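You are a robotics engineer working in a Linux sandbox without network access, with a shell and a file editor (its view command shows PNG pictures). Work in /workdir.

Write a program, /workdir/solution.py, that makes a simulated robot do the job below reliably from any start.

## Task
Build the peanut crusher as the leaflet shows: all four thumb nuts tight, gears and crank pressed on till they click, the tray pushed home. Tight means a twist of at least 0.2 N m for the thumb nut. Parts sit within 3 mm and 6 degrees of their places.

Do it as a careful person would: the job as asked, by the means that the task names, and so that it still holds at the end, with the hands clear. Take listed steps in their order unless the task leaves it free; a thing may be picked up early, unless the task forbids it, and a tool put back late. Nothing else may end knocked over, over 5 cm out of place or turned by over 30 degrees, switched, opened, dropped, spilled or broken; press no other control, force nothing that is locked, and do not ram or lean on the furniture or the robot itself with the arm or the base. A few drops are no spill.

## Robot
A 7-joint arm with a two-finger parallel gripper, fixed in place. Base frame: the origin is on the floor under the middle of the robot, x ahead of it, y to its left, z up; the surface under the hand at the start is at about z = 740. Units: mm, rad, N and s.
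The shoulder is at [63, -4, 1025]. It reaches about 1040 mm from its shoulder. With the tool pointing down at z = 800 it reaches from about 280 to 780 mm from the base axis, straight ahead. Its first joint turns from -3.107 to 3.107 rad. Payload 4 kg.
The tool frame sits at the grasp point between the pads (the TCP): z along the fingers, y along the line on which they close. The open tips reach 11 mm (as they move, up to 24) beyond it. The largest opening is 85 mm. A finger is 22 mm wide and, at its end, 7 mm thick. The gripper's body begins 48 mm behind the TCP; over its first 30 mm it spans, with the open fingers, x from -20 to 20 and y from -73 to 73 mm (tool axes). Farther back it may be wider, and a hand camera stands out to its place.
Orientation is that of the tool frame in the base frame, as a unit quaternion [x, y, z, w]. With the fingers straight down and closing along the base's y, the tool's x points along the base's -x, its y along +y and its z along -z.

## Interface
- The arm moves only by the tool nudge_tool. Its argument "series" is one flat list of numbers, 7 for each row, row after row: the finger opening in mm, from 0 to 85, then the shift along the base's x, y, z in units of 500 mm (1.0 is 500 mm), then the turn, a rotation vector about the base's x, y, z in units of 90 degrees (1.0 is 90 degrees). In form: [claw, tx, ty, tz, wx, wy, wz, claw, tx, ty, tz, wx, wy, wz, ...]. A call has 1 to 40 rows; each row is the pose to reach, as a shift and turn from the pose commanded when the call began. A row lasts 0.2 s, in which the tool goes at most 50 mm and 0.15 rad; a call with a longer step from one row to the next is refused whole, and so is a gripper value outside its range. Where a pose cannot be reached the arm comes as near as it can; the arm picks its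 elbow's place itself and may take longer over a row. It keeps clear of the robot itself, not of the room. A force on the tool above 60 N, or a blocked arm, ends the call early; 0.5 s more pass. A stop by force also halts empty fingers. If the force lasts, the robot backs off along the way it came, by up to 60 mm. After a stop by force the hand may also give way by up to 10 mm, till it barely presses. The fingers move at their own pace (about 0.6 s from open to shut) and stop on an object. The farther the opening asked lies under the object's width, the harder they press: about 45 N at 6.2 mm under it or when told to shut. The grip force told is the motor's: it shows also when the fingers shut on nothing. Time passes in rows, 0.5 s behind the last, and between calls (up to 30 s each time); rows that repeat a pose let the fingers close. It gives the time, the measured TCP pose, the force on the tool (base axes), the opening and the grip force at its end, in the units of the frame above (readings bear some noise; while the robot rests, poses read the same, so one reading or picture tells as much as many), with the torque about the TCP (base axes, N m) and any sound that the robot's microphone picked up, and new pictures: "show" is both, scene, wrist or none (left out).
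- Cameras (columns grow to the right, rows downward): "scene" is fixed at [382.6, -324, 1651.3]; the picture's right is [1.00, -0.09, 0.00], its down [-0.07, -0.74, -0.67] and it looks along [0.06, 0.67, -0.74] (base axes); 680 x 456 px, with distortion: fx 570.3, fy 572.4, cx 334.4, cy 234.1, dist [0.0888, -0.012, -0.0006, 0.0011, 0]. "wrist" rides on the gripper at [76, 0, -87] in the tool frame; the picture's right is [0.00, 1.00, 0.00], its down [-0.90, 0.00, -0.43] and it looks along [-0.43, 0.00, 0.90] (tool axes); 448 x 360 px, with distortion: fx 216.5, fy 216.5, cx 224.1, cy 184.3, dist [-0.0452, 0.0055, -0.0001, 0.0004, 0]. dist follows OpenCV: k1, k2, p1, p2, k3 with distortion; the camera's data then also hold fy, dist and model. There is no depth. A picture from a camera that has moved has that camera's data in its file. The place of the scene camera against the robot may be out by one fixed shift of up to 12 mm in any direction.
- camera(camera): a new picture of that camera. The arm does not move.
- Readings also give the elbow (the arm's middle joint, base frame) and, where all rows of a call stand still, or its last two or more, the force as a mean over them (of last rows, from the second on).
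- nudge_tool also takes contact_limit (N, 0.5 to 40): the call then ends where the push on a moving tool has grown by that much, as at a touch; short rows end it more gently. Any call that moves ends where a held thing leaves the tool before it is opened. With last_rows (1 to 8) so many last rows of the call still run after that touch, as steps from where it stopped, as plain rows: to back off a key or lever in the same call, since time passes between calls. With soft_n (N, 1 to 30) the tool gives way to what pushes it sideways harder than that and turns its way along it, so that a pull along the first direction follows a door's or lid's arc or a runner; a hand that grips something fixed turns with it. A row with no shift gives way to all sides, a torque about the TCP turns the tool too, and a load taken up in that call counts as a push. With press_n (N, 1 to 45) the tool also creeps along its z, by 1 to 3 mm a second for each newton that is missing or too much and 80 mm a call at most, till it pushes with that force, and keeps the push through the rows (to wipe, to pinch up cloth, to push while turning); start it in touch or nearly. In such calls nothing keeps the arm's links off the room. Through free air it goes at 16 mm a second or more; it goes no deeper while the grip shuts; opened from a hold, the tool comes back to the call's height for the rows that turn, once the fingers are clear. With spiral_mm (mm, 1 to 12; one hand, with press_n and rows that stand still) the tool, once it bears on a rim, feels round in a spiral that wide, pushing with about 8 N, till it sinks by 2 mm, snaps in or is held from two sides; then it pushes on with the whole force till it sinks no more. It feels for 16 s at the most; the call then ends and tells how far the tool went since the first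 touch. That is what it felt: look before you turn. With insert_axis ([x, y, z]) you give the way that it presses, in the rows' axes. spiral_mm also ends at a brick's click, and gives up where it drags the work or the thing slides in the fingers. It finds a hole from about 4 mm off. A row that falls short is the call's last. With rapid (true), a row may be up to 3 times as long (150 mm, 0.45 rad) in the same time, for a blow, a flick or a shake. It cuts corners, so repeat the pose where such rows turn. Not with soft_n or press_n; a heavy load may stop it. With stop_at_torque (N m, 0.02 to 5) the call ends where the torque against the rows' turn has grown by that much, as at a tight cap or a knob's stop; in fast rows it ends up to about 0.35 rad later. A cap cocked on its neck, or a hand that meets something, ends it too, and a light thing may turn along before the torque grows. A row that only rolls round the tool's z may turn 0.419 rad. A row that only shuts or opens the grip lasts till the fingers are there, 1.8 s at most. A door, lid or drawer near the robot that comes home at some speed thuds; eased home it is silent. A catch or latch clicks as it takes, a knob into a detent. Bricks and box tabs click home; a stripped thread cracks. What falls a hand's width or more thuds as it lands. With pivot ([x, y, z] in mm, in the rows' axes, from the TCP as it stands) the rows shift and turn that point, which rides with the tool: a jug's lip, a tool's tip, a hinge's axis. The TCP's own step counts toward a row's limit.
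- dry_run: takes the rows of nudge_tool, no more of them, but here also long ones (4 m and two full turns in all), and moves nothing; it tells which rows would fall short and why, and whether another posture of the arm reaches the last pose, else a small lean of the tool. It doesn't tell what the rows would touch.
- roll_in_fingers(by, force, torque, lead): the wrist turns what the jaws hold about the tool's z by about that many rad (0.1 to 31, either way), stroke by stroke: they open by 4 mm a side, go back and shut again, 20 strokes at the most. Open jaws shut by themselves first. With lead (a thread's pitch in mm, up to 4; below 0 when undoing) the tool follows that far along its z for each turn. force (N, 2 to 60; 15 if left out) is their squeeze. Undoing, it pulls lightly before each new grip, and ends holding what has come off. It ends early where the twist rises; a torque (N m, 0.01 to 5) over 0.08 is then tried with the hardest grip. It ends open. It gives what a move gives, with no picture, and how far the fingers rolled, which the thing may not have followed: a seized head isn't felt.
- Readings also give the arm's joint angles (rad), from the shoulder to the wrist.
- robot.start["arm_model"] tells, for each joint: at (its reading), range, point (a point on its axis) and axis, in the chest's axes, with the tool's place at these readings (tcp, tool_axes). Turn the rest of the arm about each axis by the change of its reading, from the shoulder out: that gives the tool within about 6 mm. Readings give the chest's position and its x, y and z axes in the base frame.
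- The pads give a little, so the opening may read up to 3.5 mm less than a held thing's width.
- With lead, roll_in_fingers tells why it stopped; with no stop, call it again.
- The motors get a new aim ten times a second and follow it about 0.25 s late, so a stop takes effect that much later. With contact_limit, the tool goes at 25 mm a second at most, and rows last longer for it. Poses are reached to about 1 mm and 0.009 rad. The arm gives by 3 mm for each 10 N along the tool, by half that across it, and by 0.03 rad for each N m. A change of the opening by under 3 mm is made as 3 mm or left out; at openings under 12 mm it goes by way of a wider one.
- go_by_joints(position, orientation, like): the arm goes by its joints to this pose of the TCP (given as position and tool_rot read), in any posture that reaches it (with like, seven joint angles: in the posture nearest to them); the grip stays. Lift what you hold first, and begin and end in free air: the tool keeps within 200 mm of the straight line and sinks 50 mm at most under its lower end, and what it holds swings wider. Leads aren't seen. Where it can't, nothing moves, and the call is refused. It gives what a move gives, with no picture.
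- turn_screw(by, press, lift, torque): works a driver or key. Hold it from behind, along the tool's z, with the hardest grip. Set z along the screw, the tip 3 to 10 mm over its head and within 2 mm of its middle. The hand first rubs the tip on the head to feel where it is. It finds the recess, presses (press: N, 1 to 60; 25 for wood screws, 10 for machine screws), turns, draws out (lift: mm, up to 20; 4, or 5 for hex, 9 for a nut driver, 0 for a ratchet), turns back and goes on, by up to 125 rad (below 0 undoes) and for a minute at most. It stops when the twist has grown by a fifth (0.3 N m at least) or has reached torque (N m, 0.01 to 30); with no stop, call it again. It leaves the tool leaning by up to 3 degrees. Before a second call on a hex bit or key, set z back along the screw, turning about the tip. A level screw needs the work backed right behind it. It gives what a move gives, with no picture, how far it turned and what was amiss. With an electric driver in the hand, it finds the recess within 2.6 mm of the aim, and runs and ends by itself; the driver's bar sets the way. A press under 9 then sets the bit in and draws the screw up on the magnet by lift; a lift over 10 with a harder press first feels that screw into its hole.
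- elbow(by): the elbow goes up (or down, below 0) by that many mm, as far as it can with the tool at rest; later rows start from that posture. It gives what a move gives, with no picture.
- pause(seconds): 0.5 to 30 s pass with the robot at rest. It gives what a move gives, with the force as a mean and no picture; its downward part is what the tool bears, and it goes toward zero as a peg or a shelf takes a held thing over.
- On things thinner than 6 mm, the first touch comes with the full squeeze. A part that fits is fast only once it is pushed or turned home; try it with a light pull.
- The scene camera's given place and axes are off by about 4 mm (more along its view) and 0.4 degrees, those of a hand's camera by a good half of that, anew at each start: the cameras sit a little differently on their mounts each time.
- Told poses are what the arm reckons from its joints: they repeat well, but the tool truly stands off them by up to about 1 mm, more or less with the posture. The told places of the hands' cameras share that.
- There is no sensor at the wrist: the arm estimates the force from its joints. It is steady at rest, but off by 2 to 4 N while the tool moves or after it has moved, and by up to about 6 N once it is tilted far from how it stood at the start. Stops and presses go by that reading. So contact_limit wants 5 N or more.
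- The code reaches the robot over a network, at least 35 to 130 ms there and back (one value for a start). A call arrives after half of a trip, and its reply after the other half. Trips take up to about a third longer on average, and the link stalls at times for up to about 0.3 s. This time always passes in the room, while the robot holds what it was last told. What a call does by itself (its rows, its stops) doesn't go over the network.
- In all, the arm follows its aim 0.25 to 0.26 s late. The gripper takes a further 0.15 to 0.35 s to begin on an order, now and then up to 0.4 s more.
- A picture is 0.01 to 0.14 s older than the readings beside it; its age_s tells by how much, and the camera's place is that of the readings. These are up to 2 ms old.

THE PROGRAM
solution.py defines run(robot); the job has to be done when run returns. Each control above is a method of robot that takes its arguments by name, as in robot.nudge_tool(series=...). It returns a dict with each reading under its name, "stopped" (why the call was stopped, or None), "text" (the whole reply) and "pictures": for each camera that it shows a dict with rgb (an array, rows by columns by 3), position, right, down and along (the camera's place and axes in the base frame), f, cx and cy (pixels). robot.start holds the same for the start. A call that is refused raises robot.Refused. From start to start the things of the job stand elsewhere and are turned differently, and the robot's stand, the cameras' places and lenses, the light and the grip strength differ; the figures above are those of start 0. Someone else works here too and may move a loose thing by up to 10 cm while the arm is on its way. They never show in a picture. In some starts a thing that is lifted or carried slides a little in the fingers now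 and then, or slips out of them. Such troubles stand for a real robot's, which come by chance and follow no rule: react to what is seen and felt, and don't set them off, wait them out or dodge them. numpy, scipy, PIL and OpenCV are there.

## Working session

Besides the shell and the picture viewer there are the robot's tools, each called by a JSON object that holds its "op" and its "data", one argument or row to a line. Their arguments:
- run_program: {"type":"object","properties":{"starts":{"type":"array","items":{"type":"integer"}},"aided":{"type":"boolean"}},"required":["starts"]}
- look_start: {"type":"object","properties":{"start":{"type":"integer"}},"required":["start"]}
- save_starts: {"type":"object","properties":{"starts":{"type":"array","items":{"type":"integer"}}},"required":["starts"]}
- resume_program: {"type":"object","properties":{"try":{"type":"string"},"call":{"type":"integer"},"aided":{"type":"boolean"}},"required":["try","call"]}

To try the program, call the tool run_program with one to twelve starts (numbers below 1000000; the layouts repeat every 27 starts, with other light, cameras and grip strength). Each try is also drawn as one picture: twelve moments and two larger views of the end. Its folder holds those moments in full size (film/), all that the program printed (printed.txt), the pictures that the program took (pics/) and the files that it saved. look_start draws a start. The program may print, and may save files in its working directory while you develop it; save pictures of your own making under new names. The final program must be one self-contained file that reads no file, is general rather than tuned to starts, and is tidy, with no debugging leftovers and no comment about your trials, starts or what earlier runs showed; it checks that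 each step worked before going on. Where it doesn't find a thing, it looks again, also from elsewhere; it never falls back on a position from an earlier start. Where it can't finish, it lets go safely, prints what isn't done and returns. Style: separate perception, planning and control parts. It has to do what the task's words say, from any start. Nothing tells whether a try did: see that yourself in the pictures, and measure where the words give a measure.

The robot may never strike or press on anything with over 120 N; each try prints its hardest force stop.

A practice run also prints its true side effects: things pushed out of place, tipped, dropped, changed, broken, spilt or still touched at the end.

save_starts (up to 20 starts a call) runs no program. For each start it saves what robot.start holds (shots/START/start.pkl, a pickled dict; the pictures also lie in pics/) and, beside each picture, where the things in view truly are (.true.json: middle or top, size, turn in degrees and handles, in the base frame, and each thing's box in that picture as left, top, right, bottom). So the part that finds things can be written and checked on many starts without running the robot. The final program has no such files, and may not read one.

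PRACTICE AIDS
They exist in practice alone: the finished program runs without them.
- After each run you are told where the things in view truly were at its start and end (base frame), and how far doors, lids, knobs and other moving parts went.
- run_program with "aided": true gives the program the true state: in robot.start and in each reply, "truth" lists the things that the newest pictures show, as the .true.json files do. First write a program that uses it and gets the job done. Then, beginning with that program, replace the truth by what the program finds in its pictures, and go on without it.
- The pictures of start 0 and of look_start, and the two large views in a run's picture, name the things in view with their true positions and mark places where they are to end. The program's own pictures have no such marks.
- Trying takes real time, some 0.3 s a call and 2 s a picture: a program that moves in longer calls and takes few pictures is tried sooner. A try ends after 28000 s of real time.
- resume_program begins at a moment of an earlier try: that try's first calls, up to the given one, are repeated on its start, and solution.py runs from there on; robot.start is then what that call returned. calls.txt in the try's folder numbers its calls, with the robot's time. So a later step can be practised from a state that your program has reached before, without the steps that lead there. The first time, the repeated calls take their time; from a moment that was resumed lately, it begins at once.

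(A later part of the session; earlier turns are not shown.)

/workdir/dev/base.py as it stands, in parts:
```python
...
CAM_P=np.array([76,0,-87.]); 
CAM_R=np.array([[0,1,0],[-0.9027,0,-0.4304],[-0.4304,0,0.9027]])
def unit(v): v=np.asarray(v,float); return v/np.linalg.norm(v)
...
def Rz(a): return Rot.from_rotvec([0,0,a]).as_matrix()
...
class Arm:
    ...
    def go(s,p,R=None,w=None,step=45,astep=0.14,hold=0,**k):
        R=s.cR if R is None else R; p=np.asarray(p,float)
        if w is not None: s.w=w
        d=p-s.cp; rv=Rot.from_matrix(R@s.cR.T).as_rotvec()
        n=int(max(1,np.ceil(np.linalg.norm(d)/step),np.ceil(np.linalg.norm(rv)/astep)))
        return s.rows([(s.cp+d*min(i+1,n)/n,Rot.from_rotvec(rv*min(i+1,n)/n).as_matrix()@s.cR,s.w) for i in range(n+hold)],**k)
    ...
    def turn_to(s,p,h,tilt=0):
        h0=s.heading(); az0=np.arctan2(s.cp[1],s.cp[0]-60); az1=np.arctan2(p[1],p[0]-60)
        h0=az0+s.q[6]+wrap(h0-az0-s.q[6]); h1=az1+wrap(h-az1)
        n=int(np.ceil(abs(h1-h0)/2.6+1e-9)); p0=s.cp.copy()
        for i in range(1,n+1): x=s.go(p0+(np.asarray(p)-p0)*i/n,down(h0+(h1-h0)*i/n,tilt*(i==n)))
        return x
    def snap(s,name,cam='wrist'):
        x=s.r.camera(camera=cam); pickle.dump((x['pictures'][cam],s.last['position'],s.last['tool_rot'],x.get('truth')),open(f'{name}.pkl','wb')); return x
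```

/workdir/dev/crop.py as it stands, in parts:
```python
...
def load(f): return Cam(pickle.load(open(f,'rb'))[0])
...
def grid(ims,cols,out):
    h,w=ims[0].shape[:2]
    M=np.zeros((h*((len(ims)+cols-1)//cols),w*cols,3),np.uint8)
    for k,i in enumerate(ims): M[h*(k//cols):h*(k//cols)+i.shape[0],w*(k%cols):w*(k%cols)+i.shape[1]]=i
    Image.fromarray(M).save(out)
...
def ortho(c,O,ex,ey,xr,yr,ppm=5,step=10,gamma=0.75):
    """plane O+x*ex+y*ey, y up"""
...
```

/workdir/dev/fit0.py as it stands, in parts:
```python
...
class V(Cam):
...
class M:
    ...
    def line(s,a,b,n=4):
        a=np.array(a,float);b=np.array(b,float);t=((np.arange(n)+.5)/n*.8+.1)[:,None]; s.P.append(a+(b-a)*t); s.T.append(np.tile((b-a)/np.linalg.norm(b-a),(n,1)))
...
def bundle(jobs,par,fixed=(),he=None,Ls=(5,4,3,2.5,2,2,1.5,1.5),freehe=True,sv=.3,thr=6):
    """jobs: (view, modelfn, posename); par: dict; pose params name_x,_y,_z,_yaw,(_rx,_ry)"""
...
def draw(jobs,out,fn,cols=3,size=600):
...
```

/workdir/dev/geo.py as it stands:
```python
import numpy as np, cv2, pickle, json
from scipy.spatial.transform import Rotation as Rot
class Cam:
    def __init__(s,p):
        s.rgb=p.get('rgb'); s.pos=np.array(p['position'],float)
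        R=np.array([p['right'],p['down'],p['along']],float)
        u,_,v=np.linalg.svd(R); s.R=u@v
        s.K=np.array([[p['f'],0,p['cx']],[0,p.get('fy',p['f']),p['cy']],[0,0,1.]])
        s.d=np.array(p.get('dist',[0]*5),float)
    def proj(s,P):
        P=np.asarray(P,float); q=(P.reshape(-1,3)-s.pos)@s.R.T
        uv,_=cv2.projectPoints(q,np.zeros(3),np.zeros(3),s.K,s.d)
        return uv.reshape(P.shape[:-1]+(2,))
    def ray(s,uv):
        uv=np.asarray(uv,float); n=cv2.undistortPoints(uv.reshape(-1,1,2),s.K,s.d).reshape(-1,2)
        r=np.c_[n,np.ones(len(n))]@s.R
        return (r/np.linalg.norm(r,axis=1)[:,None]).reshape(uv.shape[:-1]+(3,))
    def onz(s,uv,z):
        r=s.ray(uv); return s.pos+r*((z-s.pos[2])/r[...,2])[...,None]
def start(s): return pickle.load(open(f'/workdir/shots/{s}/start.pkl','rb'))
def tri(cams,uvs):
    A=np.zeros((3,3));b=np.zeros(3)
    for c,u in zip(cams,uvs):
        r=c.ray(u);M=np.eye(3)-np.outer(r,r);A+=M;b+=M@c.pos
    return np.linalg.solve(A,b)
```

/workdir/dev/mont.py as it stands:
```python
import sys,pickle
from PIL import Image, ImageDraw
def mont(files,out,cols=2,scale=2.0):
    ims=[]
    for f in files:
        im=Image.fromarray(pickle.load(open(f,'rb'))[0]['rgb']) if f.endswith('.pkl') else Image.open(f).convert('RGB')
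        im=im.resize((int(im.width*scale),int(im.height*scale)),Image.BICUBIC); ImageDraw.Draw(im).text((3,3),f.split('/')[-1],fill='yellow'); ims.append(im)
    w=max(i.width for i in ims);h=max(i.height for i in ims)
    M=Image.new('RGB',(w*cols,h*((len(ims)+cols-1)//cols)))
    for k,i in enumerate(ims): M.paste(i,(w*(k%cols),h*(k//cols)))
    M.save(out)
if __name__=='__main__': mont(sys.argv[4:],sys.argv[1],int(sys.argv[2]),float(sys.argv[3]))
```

```bash
cd /workdir/runs/006_start0; cut -c1-210 printed.txt | sed 's/q \[.*//' | head -75; python3 ../../dev/mont.py /tmp/a.png 2 1.3 pre.pkl up.pkl ups.pkl ends.pkl
```

```text
go [524.9 364.4 910. ] err [-0.3  0.2 -0.2] rot [ 0.001 -0.002 -0.002] None F [-2.5, -1.8, 0.6] w 85.2 0.1 t 3.9 
go [524.9 364.4 910. ] err [ 0.5 -0.6 -0.4] rot [ 0.     0.    -0.002] None F [-1.7, -1.6, -0.5] w 40.0 0.1 t 6.0 
go [524.9 364.4 840. ] err [ 0.2  0.  -0.6] rot [ 0.001  0.003 -0.002] None F [-1.9, -1.2, -0.3] w 40.0 0.0 t 8.1 
go [524.9 364.4 840. ] err [-0.3  0.4 -0.6] rot [ 0.001  0.003 -0.   ] None F [-3.0, -0.1, 0.6] w 14.0 44.7 t 10.6 
time: 10.6
position: [524.6, 364.8, 839.4]
tool_rot: [0.886, 0.464, -0.001, -0.001]
force: [-3.0, -0.1, 0.6]
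mean force: [-2.25, -0.21, 0.74]
moment: [0.59, -0.43, -0.05]
gripper_width: 14.0
grasp_force: 44.7
joint angles: [0.841, 0.866, 0.36, 1.239, -0.309, 1.091, 0.51]
elbow: [279.0, 236.0, 1296.0]
joints allow a turn about the tool's z of: [4.014, -3.316]
chest position: [-0.0, 0.0, 1024.7]
chest axes: [[1.0, 0.0, 0.0], [0.0, 1.0, 0.0], [0.0, 0.0, 1.0]]
go [524.9 364.4 843. ] err [-0.3  0.4 -3.5] rot [ 0.001  0.003 -0.   ] None F [0.0, -0.3, -6.7] w 14.0 44.6 t 12.4 
[0.0, -0.3, -6.7] [0.54, -0.42, 0.01]
go [524.9 364.4 846. ] err [-0.7  0.  -6.2] rot [-0.001  0.002 -0.003] None F [-1.2, -0.5, -11.7] w 14.0 44.9 t 14.3 
[-1.2, -0.5, -11.7] [0.17, -0.39, -0.17]
go [524.9 364.4 850. ] err [-1.2  0.2 -8.9] rot [-0.004 -0.002 -0.005] None F [-2.4, 0.5, -16.4] w 14.0 44.3 t 16.1 
   TEXT time: 16.1 | position: [523.7, 364.6, 841.1] | tool_rot: [0.887, 0.462, 0.0, 0.002] | force: [-2.4, 0.5, -16.4] | mean force: [-2.21, 0.77, -15.91] | moment: [0.37, -0.54, -0.17] | gripper_width: 14.0 |
[-2.4, 0.5, -16.4] [0.37, -0.54, -0.17]
go [524.9 364.4 855. ] err [-0.1 -2.9 -8.9] rot [-0.027 -0.009  0.003] None F [-0.3, -1.8, -22.0] w 14.0 44.1 t 18.9 
   TEXT time: 18.9 | position: [524.8, 361.5, 846.1] | tool_rot: [0.886, 0.463, -0.002, 0.016] | force: [-0.3, -1.8, -22.0] | mean force: [-0.42, -1.13, -22.52] | moment: [-0.23, -1.02, -0.07] | gripper_width: 
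[-0.3, -1.8, -22.0] [-0.23, -1.02, -0.07]
go [524.9 364.4 860. ] err [ -2.3  -2.1 -12.7] rot [-0.017  0.011 -0.003] None F [-0.2, -1.6, -22.9] w 14.0 45.2 t 22.0 
   TEXT time: 22.0 | position: [522.6, 362.3, 847.3] | tool_rot: [0.887, 0.462, -0.011, 0.021] | force: [-0.2, -1.6, -22.9] | mean force: [-0.17, -1.98, -22.36] | moment: [-0.13, -1.2, -0.15] | gripper_width: 1
[-0.2, -1.6, -22.9] [-0.13, -1.2, -0.15]
go [524.9 364.4 865. ] err [ -1.8  -5.9 -21.6] rot [-0.012  0.019  0.009] stopped in row 13: the arm was blocked; the commanded pose is now the measured one F [-0.8, -7.2, -13.4] w 14.0 44.5 t 25.7 
   TEXT time: 25.7 | position: [523.1, 358.5, 843.4] | tool_rot: [0.884, 0.466, -0.022, 0.022] | force: [-0.8, -7.2, -13.4] | mean force: [0.03, -2.33, -21.14] | moment: [0.81, -0.4, 0.22] | gripper_width: 14.0
[-0.8, -7.2, -13.4] [0.81, -0.4, 0.22]
go [524.9 364.4 844. ] err [-1.2 -0.6 -0.1] rot [-0.008  0.003  0.006] None F [-0.7, -8.7, -11.8] w 14.0 44.6 t 28.1 
go [520.4 357.8 844. ] err [0.3 3.8 0. ] rot [-0.005 -0.003 -0.013] None F [3.0, 0.1, -14.6] w 14.0 44.9 t 29.7 
[3.0, 0.1, -14.6] [0.34, -0.3, -0.19]
go [515.8 351.2 844. ] err [0.7 4.4 0.2] rot [-0.006 -0.003 -0.022] None F [3.9, 1.7, -15.5] w 14.0 44.8 t 31.1 
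[3.9, 1.7, -15.5] [0.26, -0.3, -0.45]
go [511.3 344.6 844. ] err [0.2 4.7 0.5] rot [-0.004 -0.003 -0.023] None F [4.7, 2.0, -15.5] w 14.0 44.6 t 32.8 
[4.7, 2.0, -15.5] [0.1, -0.2, -0.41]
go [506.7 338.  844. ] err [-0.   4.5  0.8] rot [-0.005 -0.003 -0.023] None F [2.8, 1.9, -13.5] w 14.0 44.9 t 34.5 
[2.8, 1.9, -13.5] [-0.05, -0.03, -0.43]
go [501.3 330.8 844. ] err [-0.1  1.2 -0.1] rot [-0.018  0.001 -0.   ] None F [3.1, -2.8, -13.4] w 14.0 44.7 t 36.1 
[3.1, -2.8, -13.4] [-0.17, -0.07, 0.13]
go [495.6 323.8 844. ] err [-3.4  2.8 -1.5] rot [-0.007  0.006  0.013] None F [-2.9, -2.5, -15.4] w 14.0 44.9 t 37.5 
[-2.9, -2.5, -15.4] [0.37, -0.04, 0.61]
go [489.5 317.2 844. ] err [-4.9  4.  -2. ] rot [-0.001  0.008  0.009] None F [-4.3, -1.0, -16.0] w 14.0 44.2 t 39.0 
[-4.3, -1.0, -16.0] [0.45, -0.19, 0.47]
go [483.1 311.  844. ] err [-4.   4.1 -1.4] rot [-0.005  0.009  0.013] None F [-3.7, -1.5, -15.5] w 14.0 44.6 t 40.5 
[-3.7, -1.5, -15.5] [0.36, -0.09, 0.41]
go [476.5 305.2 844. ] err [-3.9  4.2 -1.3] rot [-0.     0.01   0.009] None F [-2.8, -0.3, -16.7] w 14.0 44.8 t 41.9 
[-2.8, -0.3, -16.7] [0.4, -0.28, 0.37]
go [469.6 299.9 844. ] err [-3.6  3.3 -0.7] rot [-0.004  0.009  0.009] None F [-1.8, 0.3, -15.0] w 14.0 45.2 t 43.4 
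[-1.8, 0.3, -15.0] [0.55, 0.16, 0.48]
go [462.5 295.  844. ] err [-3.4  3.7 -0.4] rot [0.001 0.008 0.01 ] None F [-3.3, 0.5, -16.7] w 14.0 45.1 t 44.8 
[-3.3, 0.5, -16.7] [0.37, -0.31, 0.5]
go [455.3 290.7 844. ] err [-2.8  3.4  0.1] rot [0.001 0.008 0.011] None F [-2.6, 1.2, -13.6] w 14.0 44.5 t 46.3 
[-2.6, 1.2, -13.6] [0.0, 0.13, 0.59]
go [455.3 290.7 840. ] err [-3.   3.4  4.1] rot [0.001 0.006 0.009] None F [-4.2, -0.4, -7.1] w 14.0 44.7 t 47.3 
go [455.3 290.7 840. ] err [-3.   3.4  4. ] rot [0.001 0.008 0.011] None F [-0.7, -2.2, -0.5] w 39.6 0.0 t 49.8 
go [455.3 290.7 940. ] err [-1.6  1.6  5.4] rot [ 0.001  0.008 -0.007] None F [-2.0, -1.3, -0.3] w 39.6 0.1 t 51.2 
{'stopped': None, 'text': 'would fall short: row 2 (row 2: joint 4 at its end (1 is at the shoulder); short by 260.0 mm and 0.0 rad; no clear posture reaches the last pose from here)', 'would fall short': 'row 
```

View /tmp/a.png

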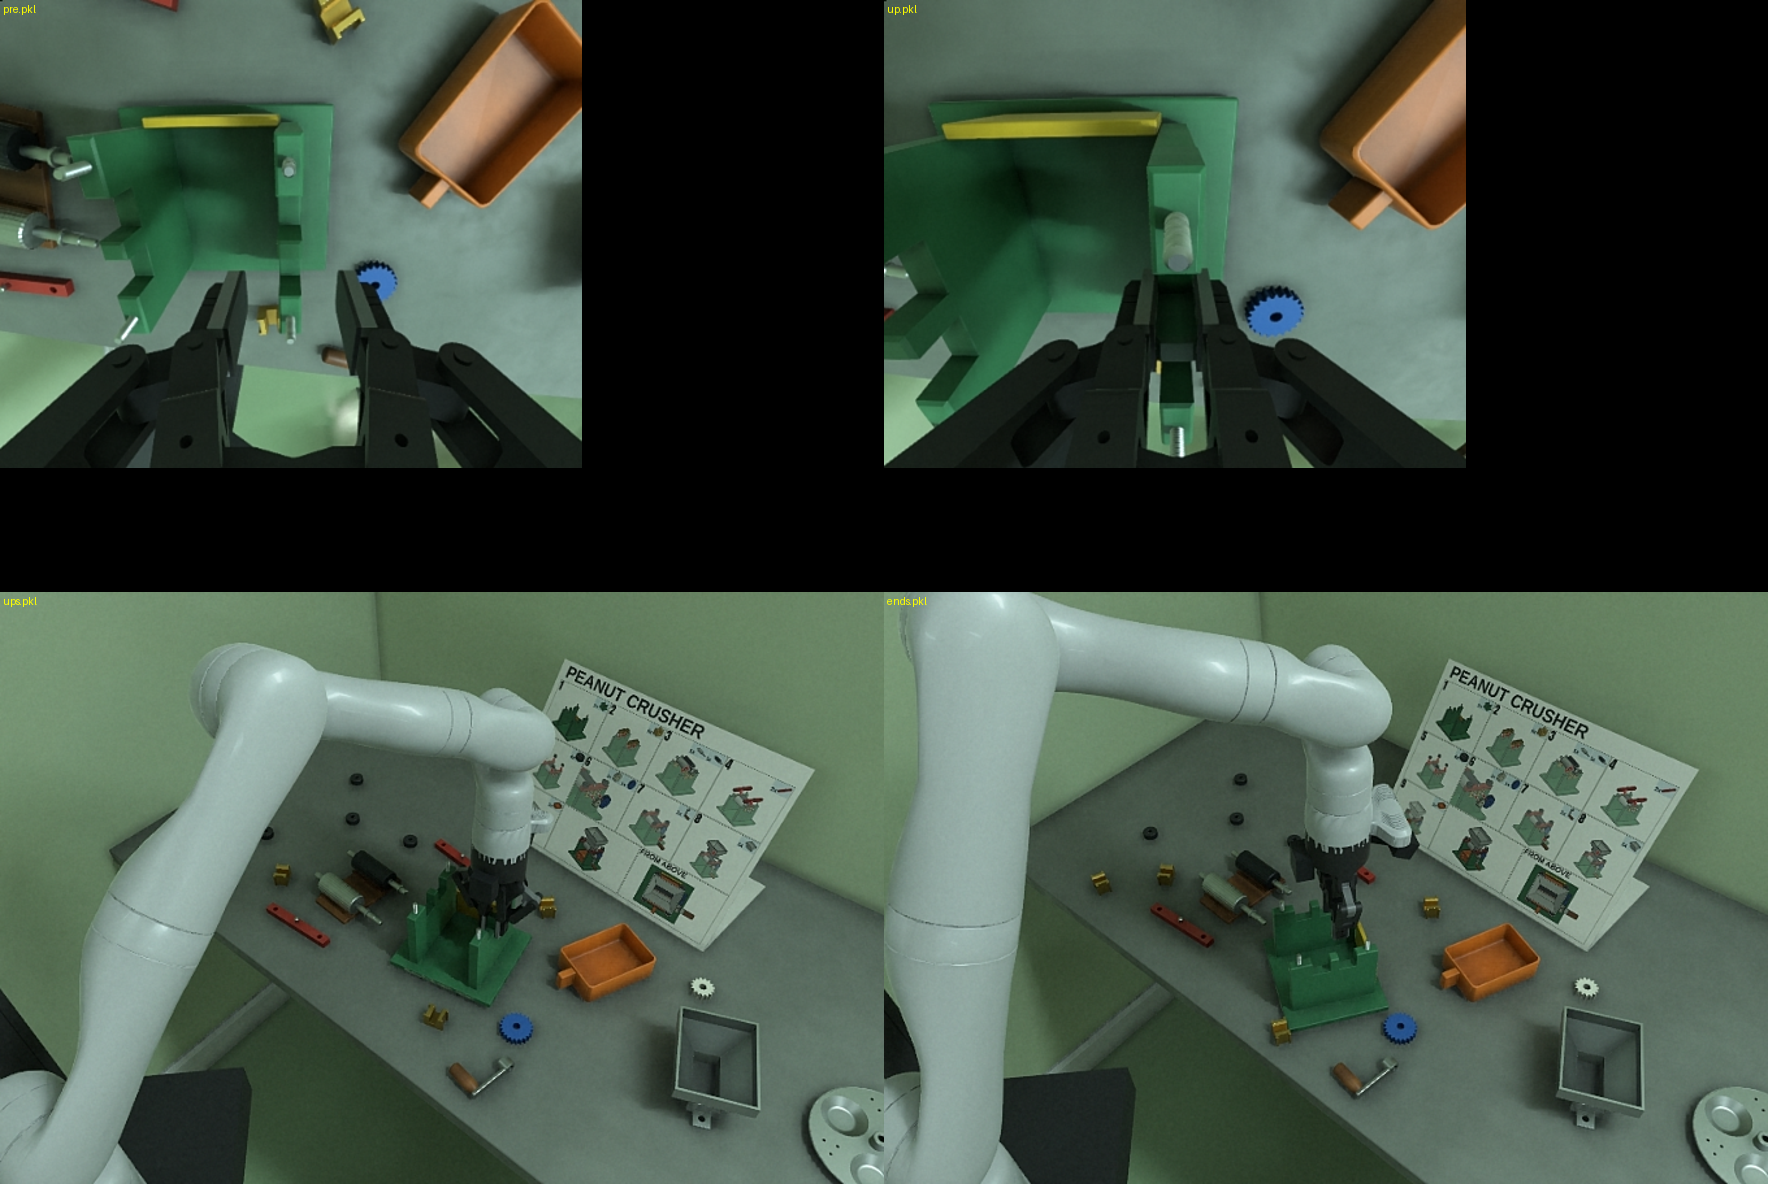

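```bash
cd /workdir
cat > dev/lay.py <<'E'
import json,numpy as np,os,pickle
def things(s):
    out=[]
    for k in (s%27,s%27+27):
        for f in ('scene','wrist'):
            p=f'/workdir/shots/{k}/pics/000_{f}.true.json'
            if os.path.exists(p):
                for t in json.load(open(p))['things']:
                    if not any(o['name']==t['name'] and o['centre']==t['centre'] for o in out): out.append(t)
    return out
if __name__=='__main__':
  import collections
  R=collections.defaultdict(list)
  for s in range(27):
    T=things(s); f=[t for t in T if t['name']=='crusher frame'][0]; c=np.array(f['centre'][:2])-[60,0]; az=np.degrees(np.arctan2(c[1],c[0]))
    P=np.array([t['centre'][:2] for t in T])-[60,0]; A=np.degrees(np.arctan2(P[:,1],P[:,0])); r=np.hypot(*P.T)
    print(s,len(T),'frame r %d az %d rel %d'%(np.hypot(*c),az,(f['yaw']-az+180)%360-180),'az %d..%d r %d..%d'%(A.min(),A.max(),r.min(),r.max()),[(t['name'].split()[-1],int(x)) for t,x in zip(T,r) if x>725])
E
python3 dev/lay.py
cat > dev/e4.py <<'E'
def run(robot):
    import io,contextlib
    with open('log.txt','w') as f, contextlib.redirect_stdout(f):
        a=Arm(robot); sc=robot.start['pictures']['scene']
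        a.turn_to(np.array([420,120,1080.]),np.radians(10))
        p=np.array([400,60,1100.]); v=unit(sc['position']-p-[0,0,100])
        z=unit(np.array([0,0,-1.])+v*v[2]); 
        R=np.array([np.cross(v,z),v,z]).T
        print(R); a.go(p,R,hold=2); a.snap('side85','scene'); a.go(p,w=20,hold=5); a.snap('side20','scene');a.snap('w20')
        R=R@Rz(-np.pi/2 if False else np.pi/2); a.go(p,R,hold=2); a.snap('front20','scene'); a.go(p,w=85,hold=5); a.snap('front85','scene'); a.snap('w85')
        for w in (0,35,50,65): a.go(p,w=w,hold=5); a.snap(f'w{w}'); a.snap(f'front{w}','scene')
E
cat dev/base.py dev/e4.py > solution.py
```

```text
0 16 frame r 578 az 42 rel -77 az 10..86 r 455..855 [('block', 727), ('bar', 728), ('hopper', 725), ('nut', 855), ('nut', 726), ('nut', 747), ('gear', 813)]
1 17 frame r 658 az 33 rel -178 az 0..81 r 399..950 [('hopper', 950), ('nut', 769)]
2 19 frame r 660 az 14 rel 133 az -11..66 r 377..829 [('hopper', 829), ('tray', 786)]
3 22 frame r 647 az -4 rel -102 az -36..38 r 406..722 []
4 16 frame r 386 az 5 rel 32 az -35..53 r 250..697 []
5 18 frame r 571 az 27 rel 10 az -12..82 r 285..753 [('hopper', 753)]
6 16 frame r 589 az 8 rel -151 az 5..64 r 287..843 [('hopper', 843), ('tray', 736)]
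7 16 frame r 633 az 17 rel -66 az -6..66 r 399..841 [('hopper', 841), ('tray', 808)]
8 16 frame r 572 az 25 rel -70 az 4..74 r 338..899 [('hopper', 899)]
9 16 frame r 525 az 27 rel 67 az -16..62 r 358..819 [('bar', 819), ('nut', 799)]
10 16 frame r 549 az 21 rel -55 az 0..69 r 373..792 [('bar', 730), ('hopper', 792)]
11 16 frame r 415 az -13 rel -163 az -41..47 r 310..727 [('block', 727)]
12 16 frame r 576 az 14 rel -56 az -14..64 r 298..747 [('hopper', 747)]
13 16 frame r 462 az 33 rel -79 az 10..82 r 352..777 [('bar', 777), ('nut', 768)]
14 16 frame r 647 az 17 rel 91 az -6..69 r 371..855 [('hopper', 855), ('tray', 760)]
15 16 frame r 479 az -9 rel -80 az -31..42 r 360..711 []
16 16 frame r 455 az 41 rel -95 az 3..90 r 328..757 [('bar', 757)]
17 16 frame r 542 az 18 rel -68 az -8..71 r 331..893 [('bar', 777), ('hopper', 893)]
18 16 frame r 536 az -37 rel -52 az -56..13 r 293..831 [('hopper', 831), ('tray', 740)]
19 16 frame r 599 az 22 rel -160 az -8..76 r 317..751 [('hopper', 751)]
20 16 frame r 601 az 17 rel -66 az -3..74 r 345..886 [('hopper', 886)]
21 16 frame r 528 az 19 rel -72 az -7..75 r 298..747 [('bar', 740), ('hopper', 747)]
22 16 frame r 659 az 17 rel -98 az -5..64 r 352..955 [('hopper', 955), ('tray', 807), ('nut', 749)]
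23 16 frame r 612 az 21 rel -73 az -8..64 r 402..965 [('hopper', 965), ('tray', 744), ('nut', 729)]
24 16 frame r 550 az 5 rel -135 az -10..73 r 294..813 [('bar', 750), ('hopper', 813), ('tray', 770)]
25 16 frame r 530 az -30 rel -145 az -51..25 r 240..852 [('hopper', 852)]
26 16 frame r 436 az -3 rel -88 az -39..54 r 238..679 []
```

{"op": "run_program", "data": {
  "starts": [0]
}}

```text
start 0: the program ran to its end; ended at 29 s after 24 calls; force stops 0; side effects: none; picture: runs/007_start0/film.png
truly, at the start (base frame, mm): crusher frame middle [484.0, 393.0, 805.0], turned -35.0 degrees; bearing block middle [629.0, 454.0, 752.0], turned 178.0 degrees; bearing block middle [431.0, 264.0, 752.0], turned -120.0 degrees; bearing block middle [199.0, 567.0, 752.0], turned 168.0 degrees; bearing block middle [93.0, 558.0, 752.0], turned -154.0 degrees; long silver roller middle [310.0, 492.0, 765.0], turned -139.0 degrees; short black roller middle [358.0, 545.0, 765.0], turned -139.0 degrees; clamp bar middle [228.0, 460.0, 751.0], turned -132.0 degrees; clamp bar middle [505.0, 577.0, 751.0], turned -142.0 degrees; hopper middle [773.0, 133.0, 780.0], turned -111.0 degrees; catch tray middle [681.0, 327.0, 760.0], turned -69.0 degrees; thumb nut middle [329.0, 812.0, 747.0], turned 119.0 degrees; thumb nut middle [166.0, 676.0, 747.0], turned 153.0 degrees; thumb nut middle [419.0, 632.0, 747.0], turned -52.0 degrees; thumb nut middle [319.0, 701.0, 747.0], turned 24.0 degrees; small white gear middle [823.0, 281.0, 746.0], turned -140.0 degrees
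truly, at the end (base frame, mm): crusher frame middle [484.0, 393.0, 805.0], turned -35.0 degrees; bearing block middle [629.0, 454.0, 752.0], turned 178.0 degrees; bearing block middle [431.0, 264.0, 752.0], turned -120.0 degrees; bearing block middle [199.0, 567.0, 752.0], turned 168.0 degrees; bearing block middle [93.0, 558.0, 752.0], turned -154.0 degrees; long silver roller middle [310.0, 492.0, 765.0], turned -139.0 degrees; short black roller middle [358.0, 545.0, 765.0], turned -139.0 degrees; clamp bar middle [228.0, 460.0, 751.0], turned -132.0 degrees; clamp bar middle [505.0, 577.0, 751.0], turned -142.0 degrees; hopper middle [773.0, 133.0, 780.0], turned -111.0 degrees; catch tray middle [681.0, 327.0, 760.0], turned -69.0 degrees; thumb nut middle [329.0, 812.0, 747.0], turned 119.0 degrees; thumb nut middle [166.0, 676.0, 747.0], turned 153.0 degrees; thumb nut middle [319.0, 701.0, 747.0], turned 24.0 degrees; small white gear middle [823.0, 281.0, 746.0], turned -140.0 degrees; large blue gear middle [543.0, 238.0, 746.0], turned -39.0 degrees
```

```bash
cd /workdir/dev; python3 -c "
from crop import *
R='../runs/007_start0/'
def o(n,ax):
    d=pickle.load(open(R+n+'.pkl','rb')); c=Cam(d[0]); T=Rot.from_quat(d[2]).as_matrix()
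    return ortho(c,d[1],T[:,ax],-T[:,2],(-130,130),(-40,330),2.4,20,.5)
ims=[o('side20',0),o('front85',1),o('front20',1)]
grid(ims,3,'/tmp/a.png')
ims=[]
for w in (0,20,35,50,65,85):
    c=load(R+f'w{w}.pkl'); im=(255*(c.rgb/255.)**.6).astype(np.uint8)[170:]; ims.append(cv2.resize(im,None,fx=1.4,fy=1.4))
grid(ims,3,'/tmp/b.png')
"
```

```text
(no output)
```

View /tmp/a.png

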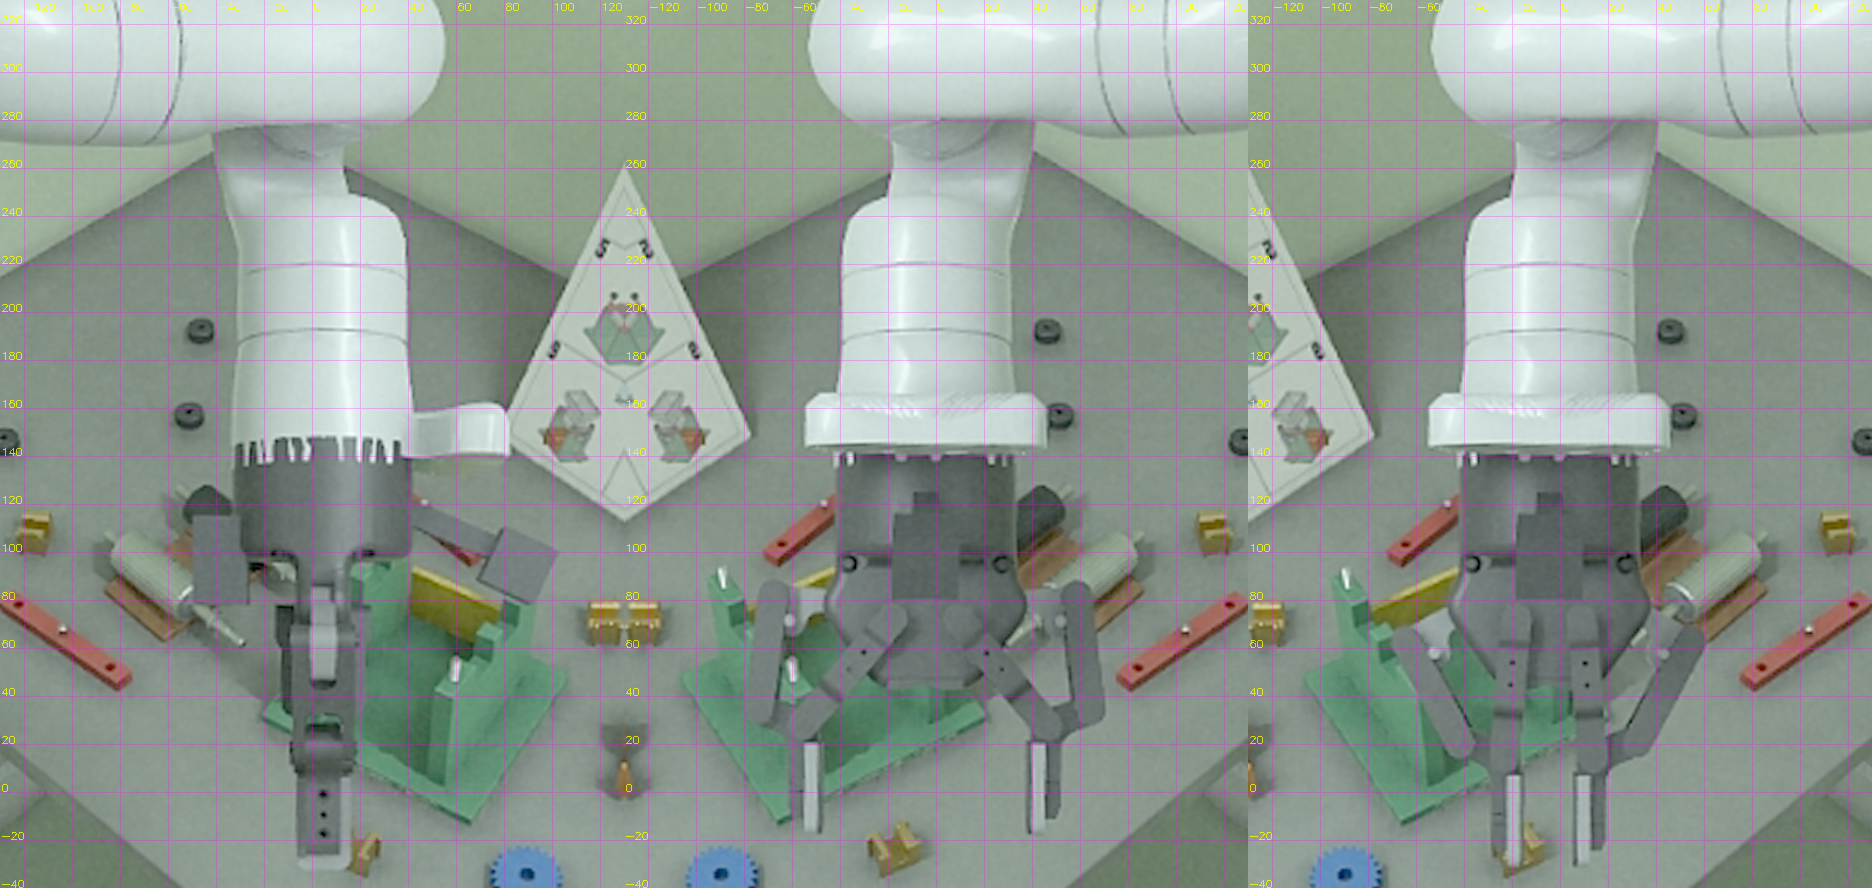

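View /tmp/b.png

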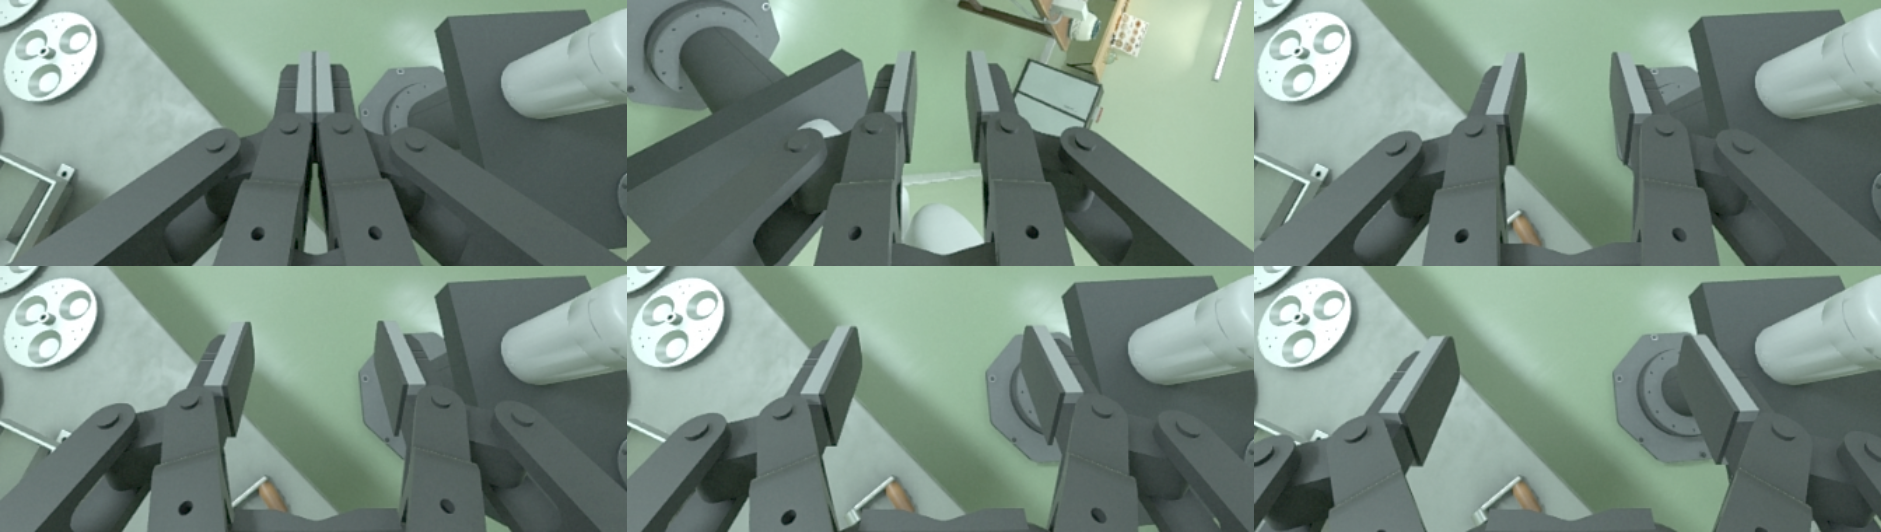

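```bash
cd /workdir/dev
cat > m5.py <<'E'
import fit0
from m_frame import *
fit0.fingermask=lambda uv: np.zeros(len(uv),bool)
he=np.load('he0.npy'); he[2]-=.7; he[1]+=.25
def pads(w):
    def f(m,p):
        y=w/2+p['dy']; tip=p['tip']+np.sqrt(57.5**2-(w/2-5.5)**2)-44
        for s in(1,-1):
            a,b=s*y+p['cy'],s*(y+p['t'])+p['cy']; x0,x1=p['x0'],p['x1']
            m.line((x1,a,tip),(x1,a,tip-p['L']),12); m.line((x1,b,tip),(x1,b,tip-p['L']),12)
            m.line((x1,a,tip),(x1,b,tip),5); m.line((x1,a,tip-p['L']),(x1,b,tip-p['L']),5)
            if w>10: m.line((x1,a,tip),(x0,a,tip),8); m.line((x0,a,tip),(x0,a,tip-p['L']),10)
    return f
def TV(f):
    v=V(f); v.pos0=v.tR.T@(v.pos0-v.tp); v.R0=v.R0@v.tR; print(v.pos0.round(2),v.R0[1].round(4),v.R0[0].round(4)); return v
jobs=[(TV(f'../runs/007_start0/w{w}.pkl'),pads(w),'t') for w in (0,20,35,50,65,85)]
par=dict(t_x=0,t_y=0,t_z=0,t_yaw=0,dy=0,cy=0,t=6.5,tip=11,L=37.5,x0=-11,x1=11)
par,_,o=bundle(jobs,par,fixed=['t_x','t_y','t_z','t_yaw'],he=he,freehe=False,sv=.05,Ls=(4,3,2.5,2,2,1.5,1.5))
draw(jobs,o,'/tmp/a.png',3,500)
par=dict(t_x=0,t_y=0,t_z=0,t_yaw=0,dy=0,cy=0,t=6.5,tip=11,L=37.5,x0=-11,x1=11)
par,_,o=bundle(jobs,par,fixed=['t_x','t_y','t_z','t_yaw','cy','tip','x0','x1'],he=he,freehe=True,sv=.05,Ls=(4,3,2.5,2,2,1.5,1.5))
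E
export OMP_NUM_THREADS=1 OPENBLAS_NUM_THREADS=1; python3 m5.py
```

```text
[ 75.65  -1.27 -87.16] [-0.9026  0.0016 -0.4305] [0.001  1.     0.0017]
[ 75.97  -1.34 -87.07] [-0.9028 -0.0011 -0.4301] [-9.e-04  1.e+00 -5.e-04]
[ 75.65  -1.27 -87.16] [-0.9026  0.0017 -0.4305] [0.0011 1.     0.0017]
[ 75.65  -1.27 -87.16] [-0.9026  0.0017 -0.4305] [0.0011 1.     0.0017]
[ 75.65  -1.27 -87.16] [-0.9026  0.0017 -0.4305] [0.0011 1.     0.0017]
[ 75.53  -1.32 -87.29] [-9.028e-01  3.000e-04 -4.301e-01] [-2.0e-04  1.0e+00  1.1e-03]
dy=0.23(0.05) cy=-0.10(0.03) t=6.73(0.05) tip=11.46(0.19) L=37.46(0.17) x0=-11.59(0.16) x1=10.41(0.10)
he [ 0.88 -0.01  6.37  0.16 -0.92 -1.14] [3. 3. 3. 3. 3. 3.]
E rms [0.02 0.02 0.02 0.   0.   0.  ] med |d| [0.73, 0.25, 0.23, 0.14, 0.09, 0.12]
dy=0.24(0.04) t=6.72(0.04) L=37.59(0.18)
he [ 0.44 -0.07  5.56 -0.32 -1.76 -0.85] [0.21 0.39 0.25 0.76 0.33 0.21]
E rms [0.02 0.02 0.02 0.   0.   0.  ] med |d| [0.6, 0.26, 0.22, 0.12, 0.08, 0.1]
```

View /tmp/a.png

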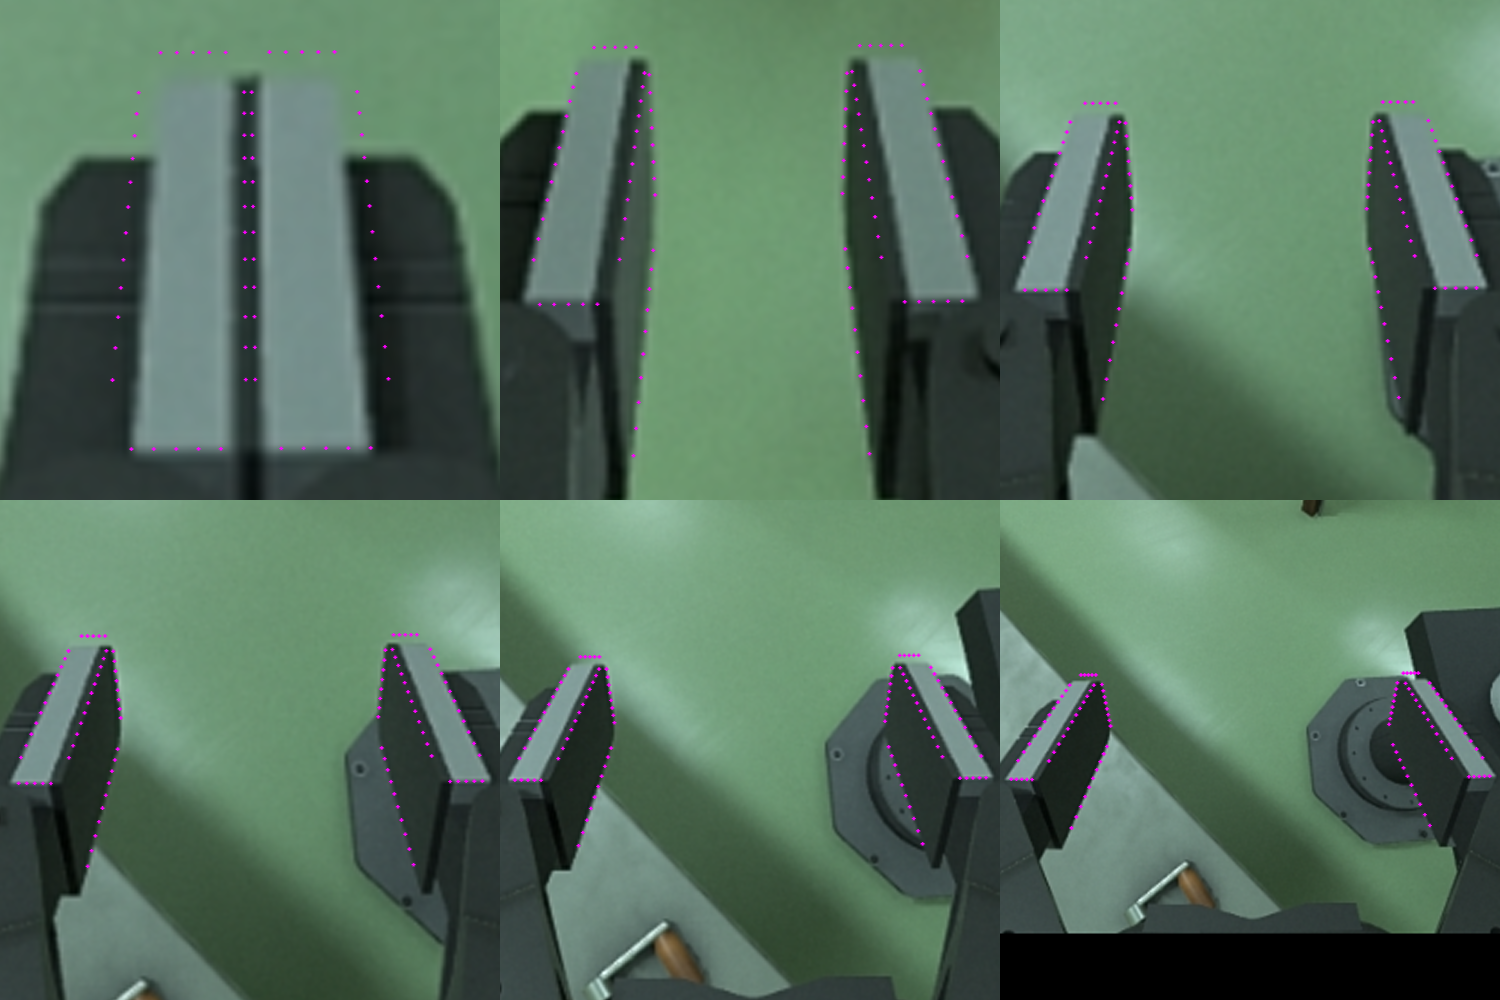

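```bash
cd /workdir
cat > dev/e5.py <<'E'
def run(robot):
    import io,contextlib
    with open('log.txt','w') as f, contextlib.redirect_stdout(f):
        a=Arm(robot); fr=[t for t in robot.start['truth'] if t['name']=='crusher frame'][0]; c=np.array(fr['centre']); az=np.arctan2(c[1],c[0]-60)
        pickle.dump(robot.start,open('start.pkl','wb'))
        for k,d in enumerate((55,33,11,-11,-33,-55)):
            h=az+np.radians(d); e=np.array([np.cos(h),np.sin(h),0]); t=np.array([-e[1],e[0],0]); al=unit(e*.21-[0,0,1]); dn=-t; C=np.array([np.cross(dn,al),dn,al]); u,_,v=np.linalg.svd(C.T@CAM_R); R=u@v
            p=np.array([60,0,1150])+e*450-R@CAM_P
            if k==0: a.turn_to(p,h+np.pi/2)
            a.go(p,R,hold=1); a.snap(f's{k}')
            if k in(0,5): a.snap(f'sc{k}','scene')
        for k,(d,w) in enumerate(((2.3,85),(.8,50),(-.8,25),(-2.3,85))):
            p=np.array([c[0],c[1],920.]); 
            if k==0: a.turn_to(p+[0,0,30],az+d)
            a.w=w; a.turn_to(p,az+d); a.go(a.cp,hold=3); a.snap(f'c{k}')
E
cat dev/base.py dev/e5.py > solution.py
```

```text
(no output)
```

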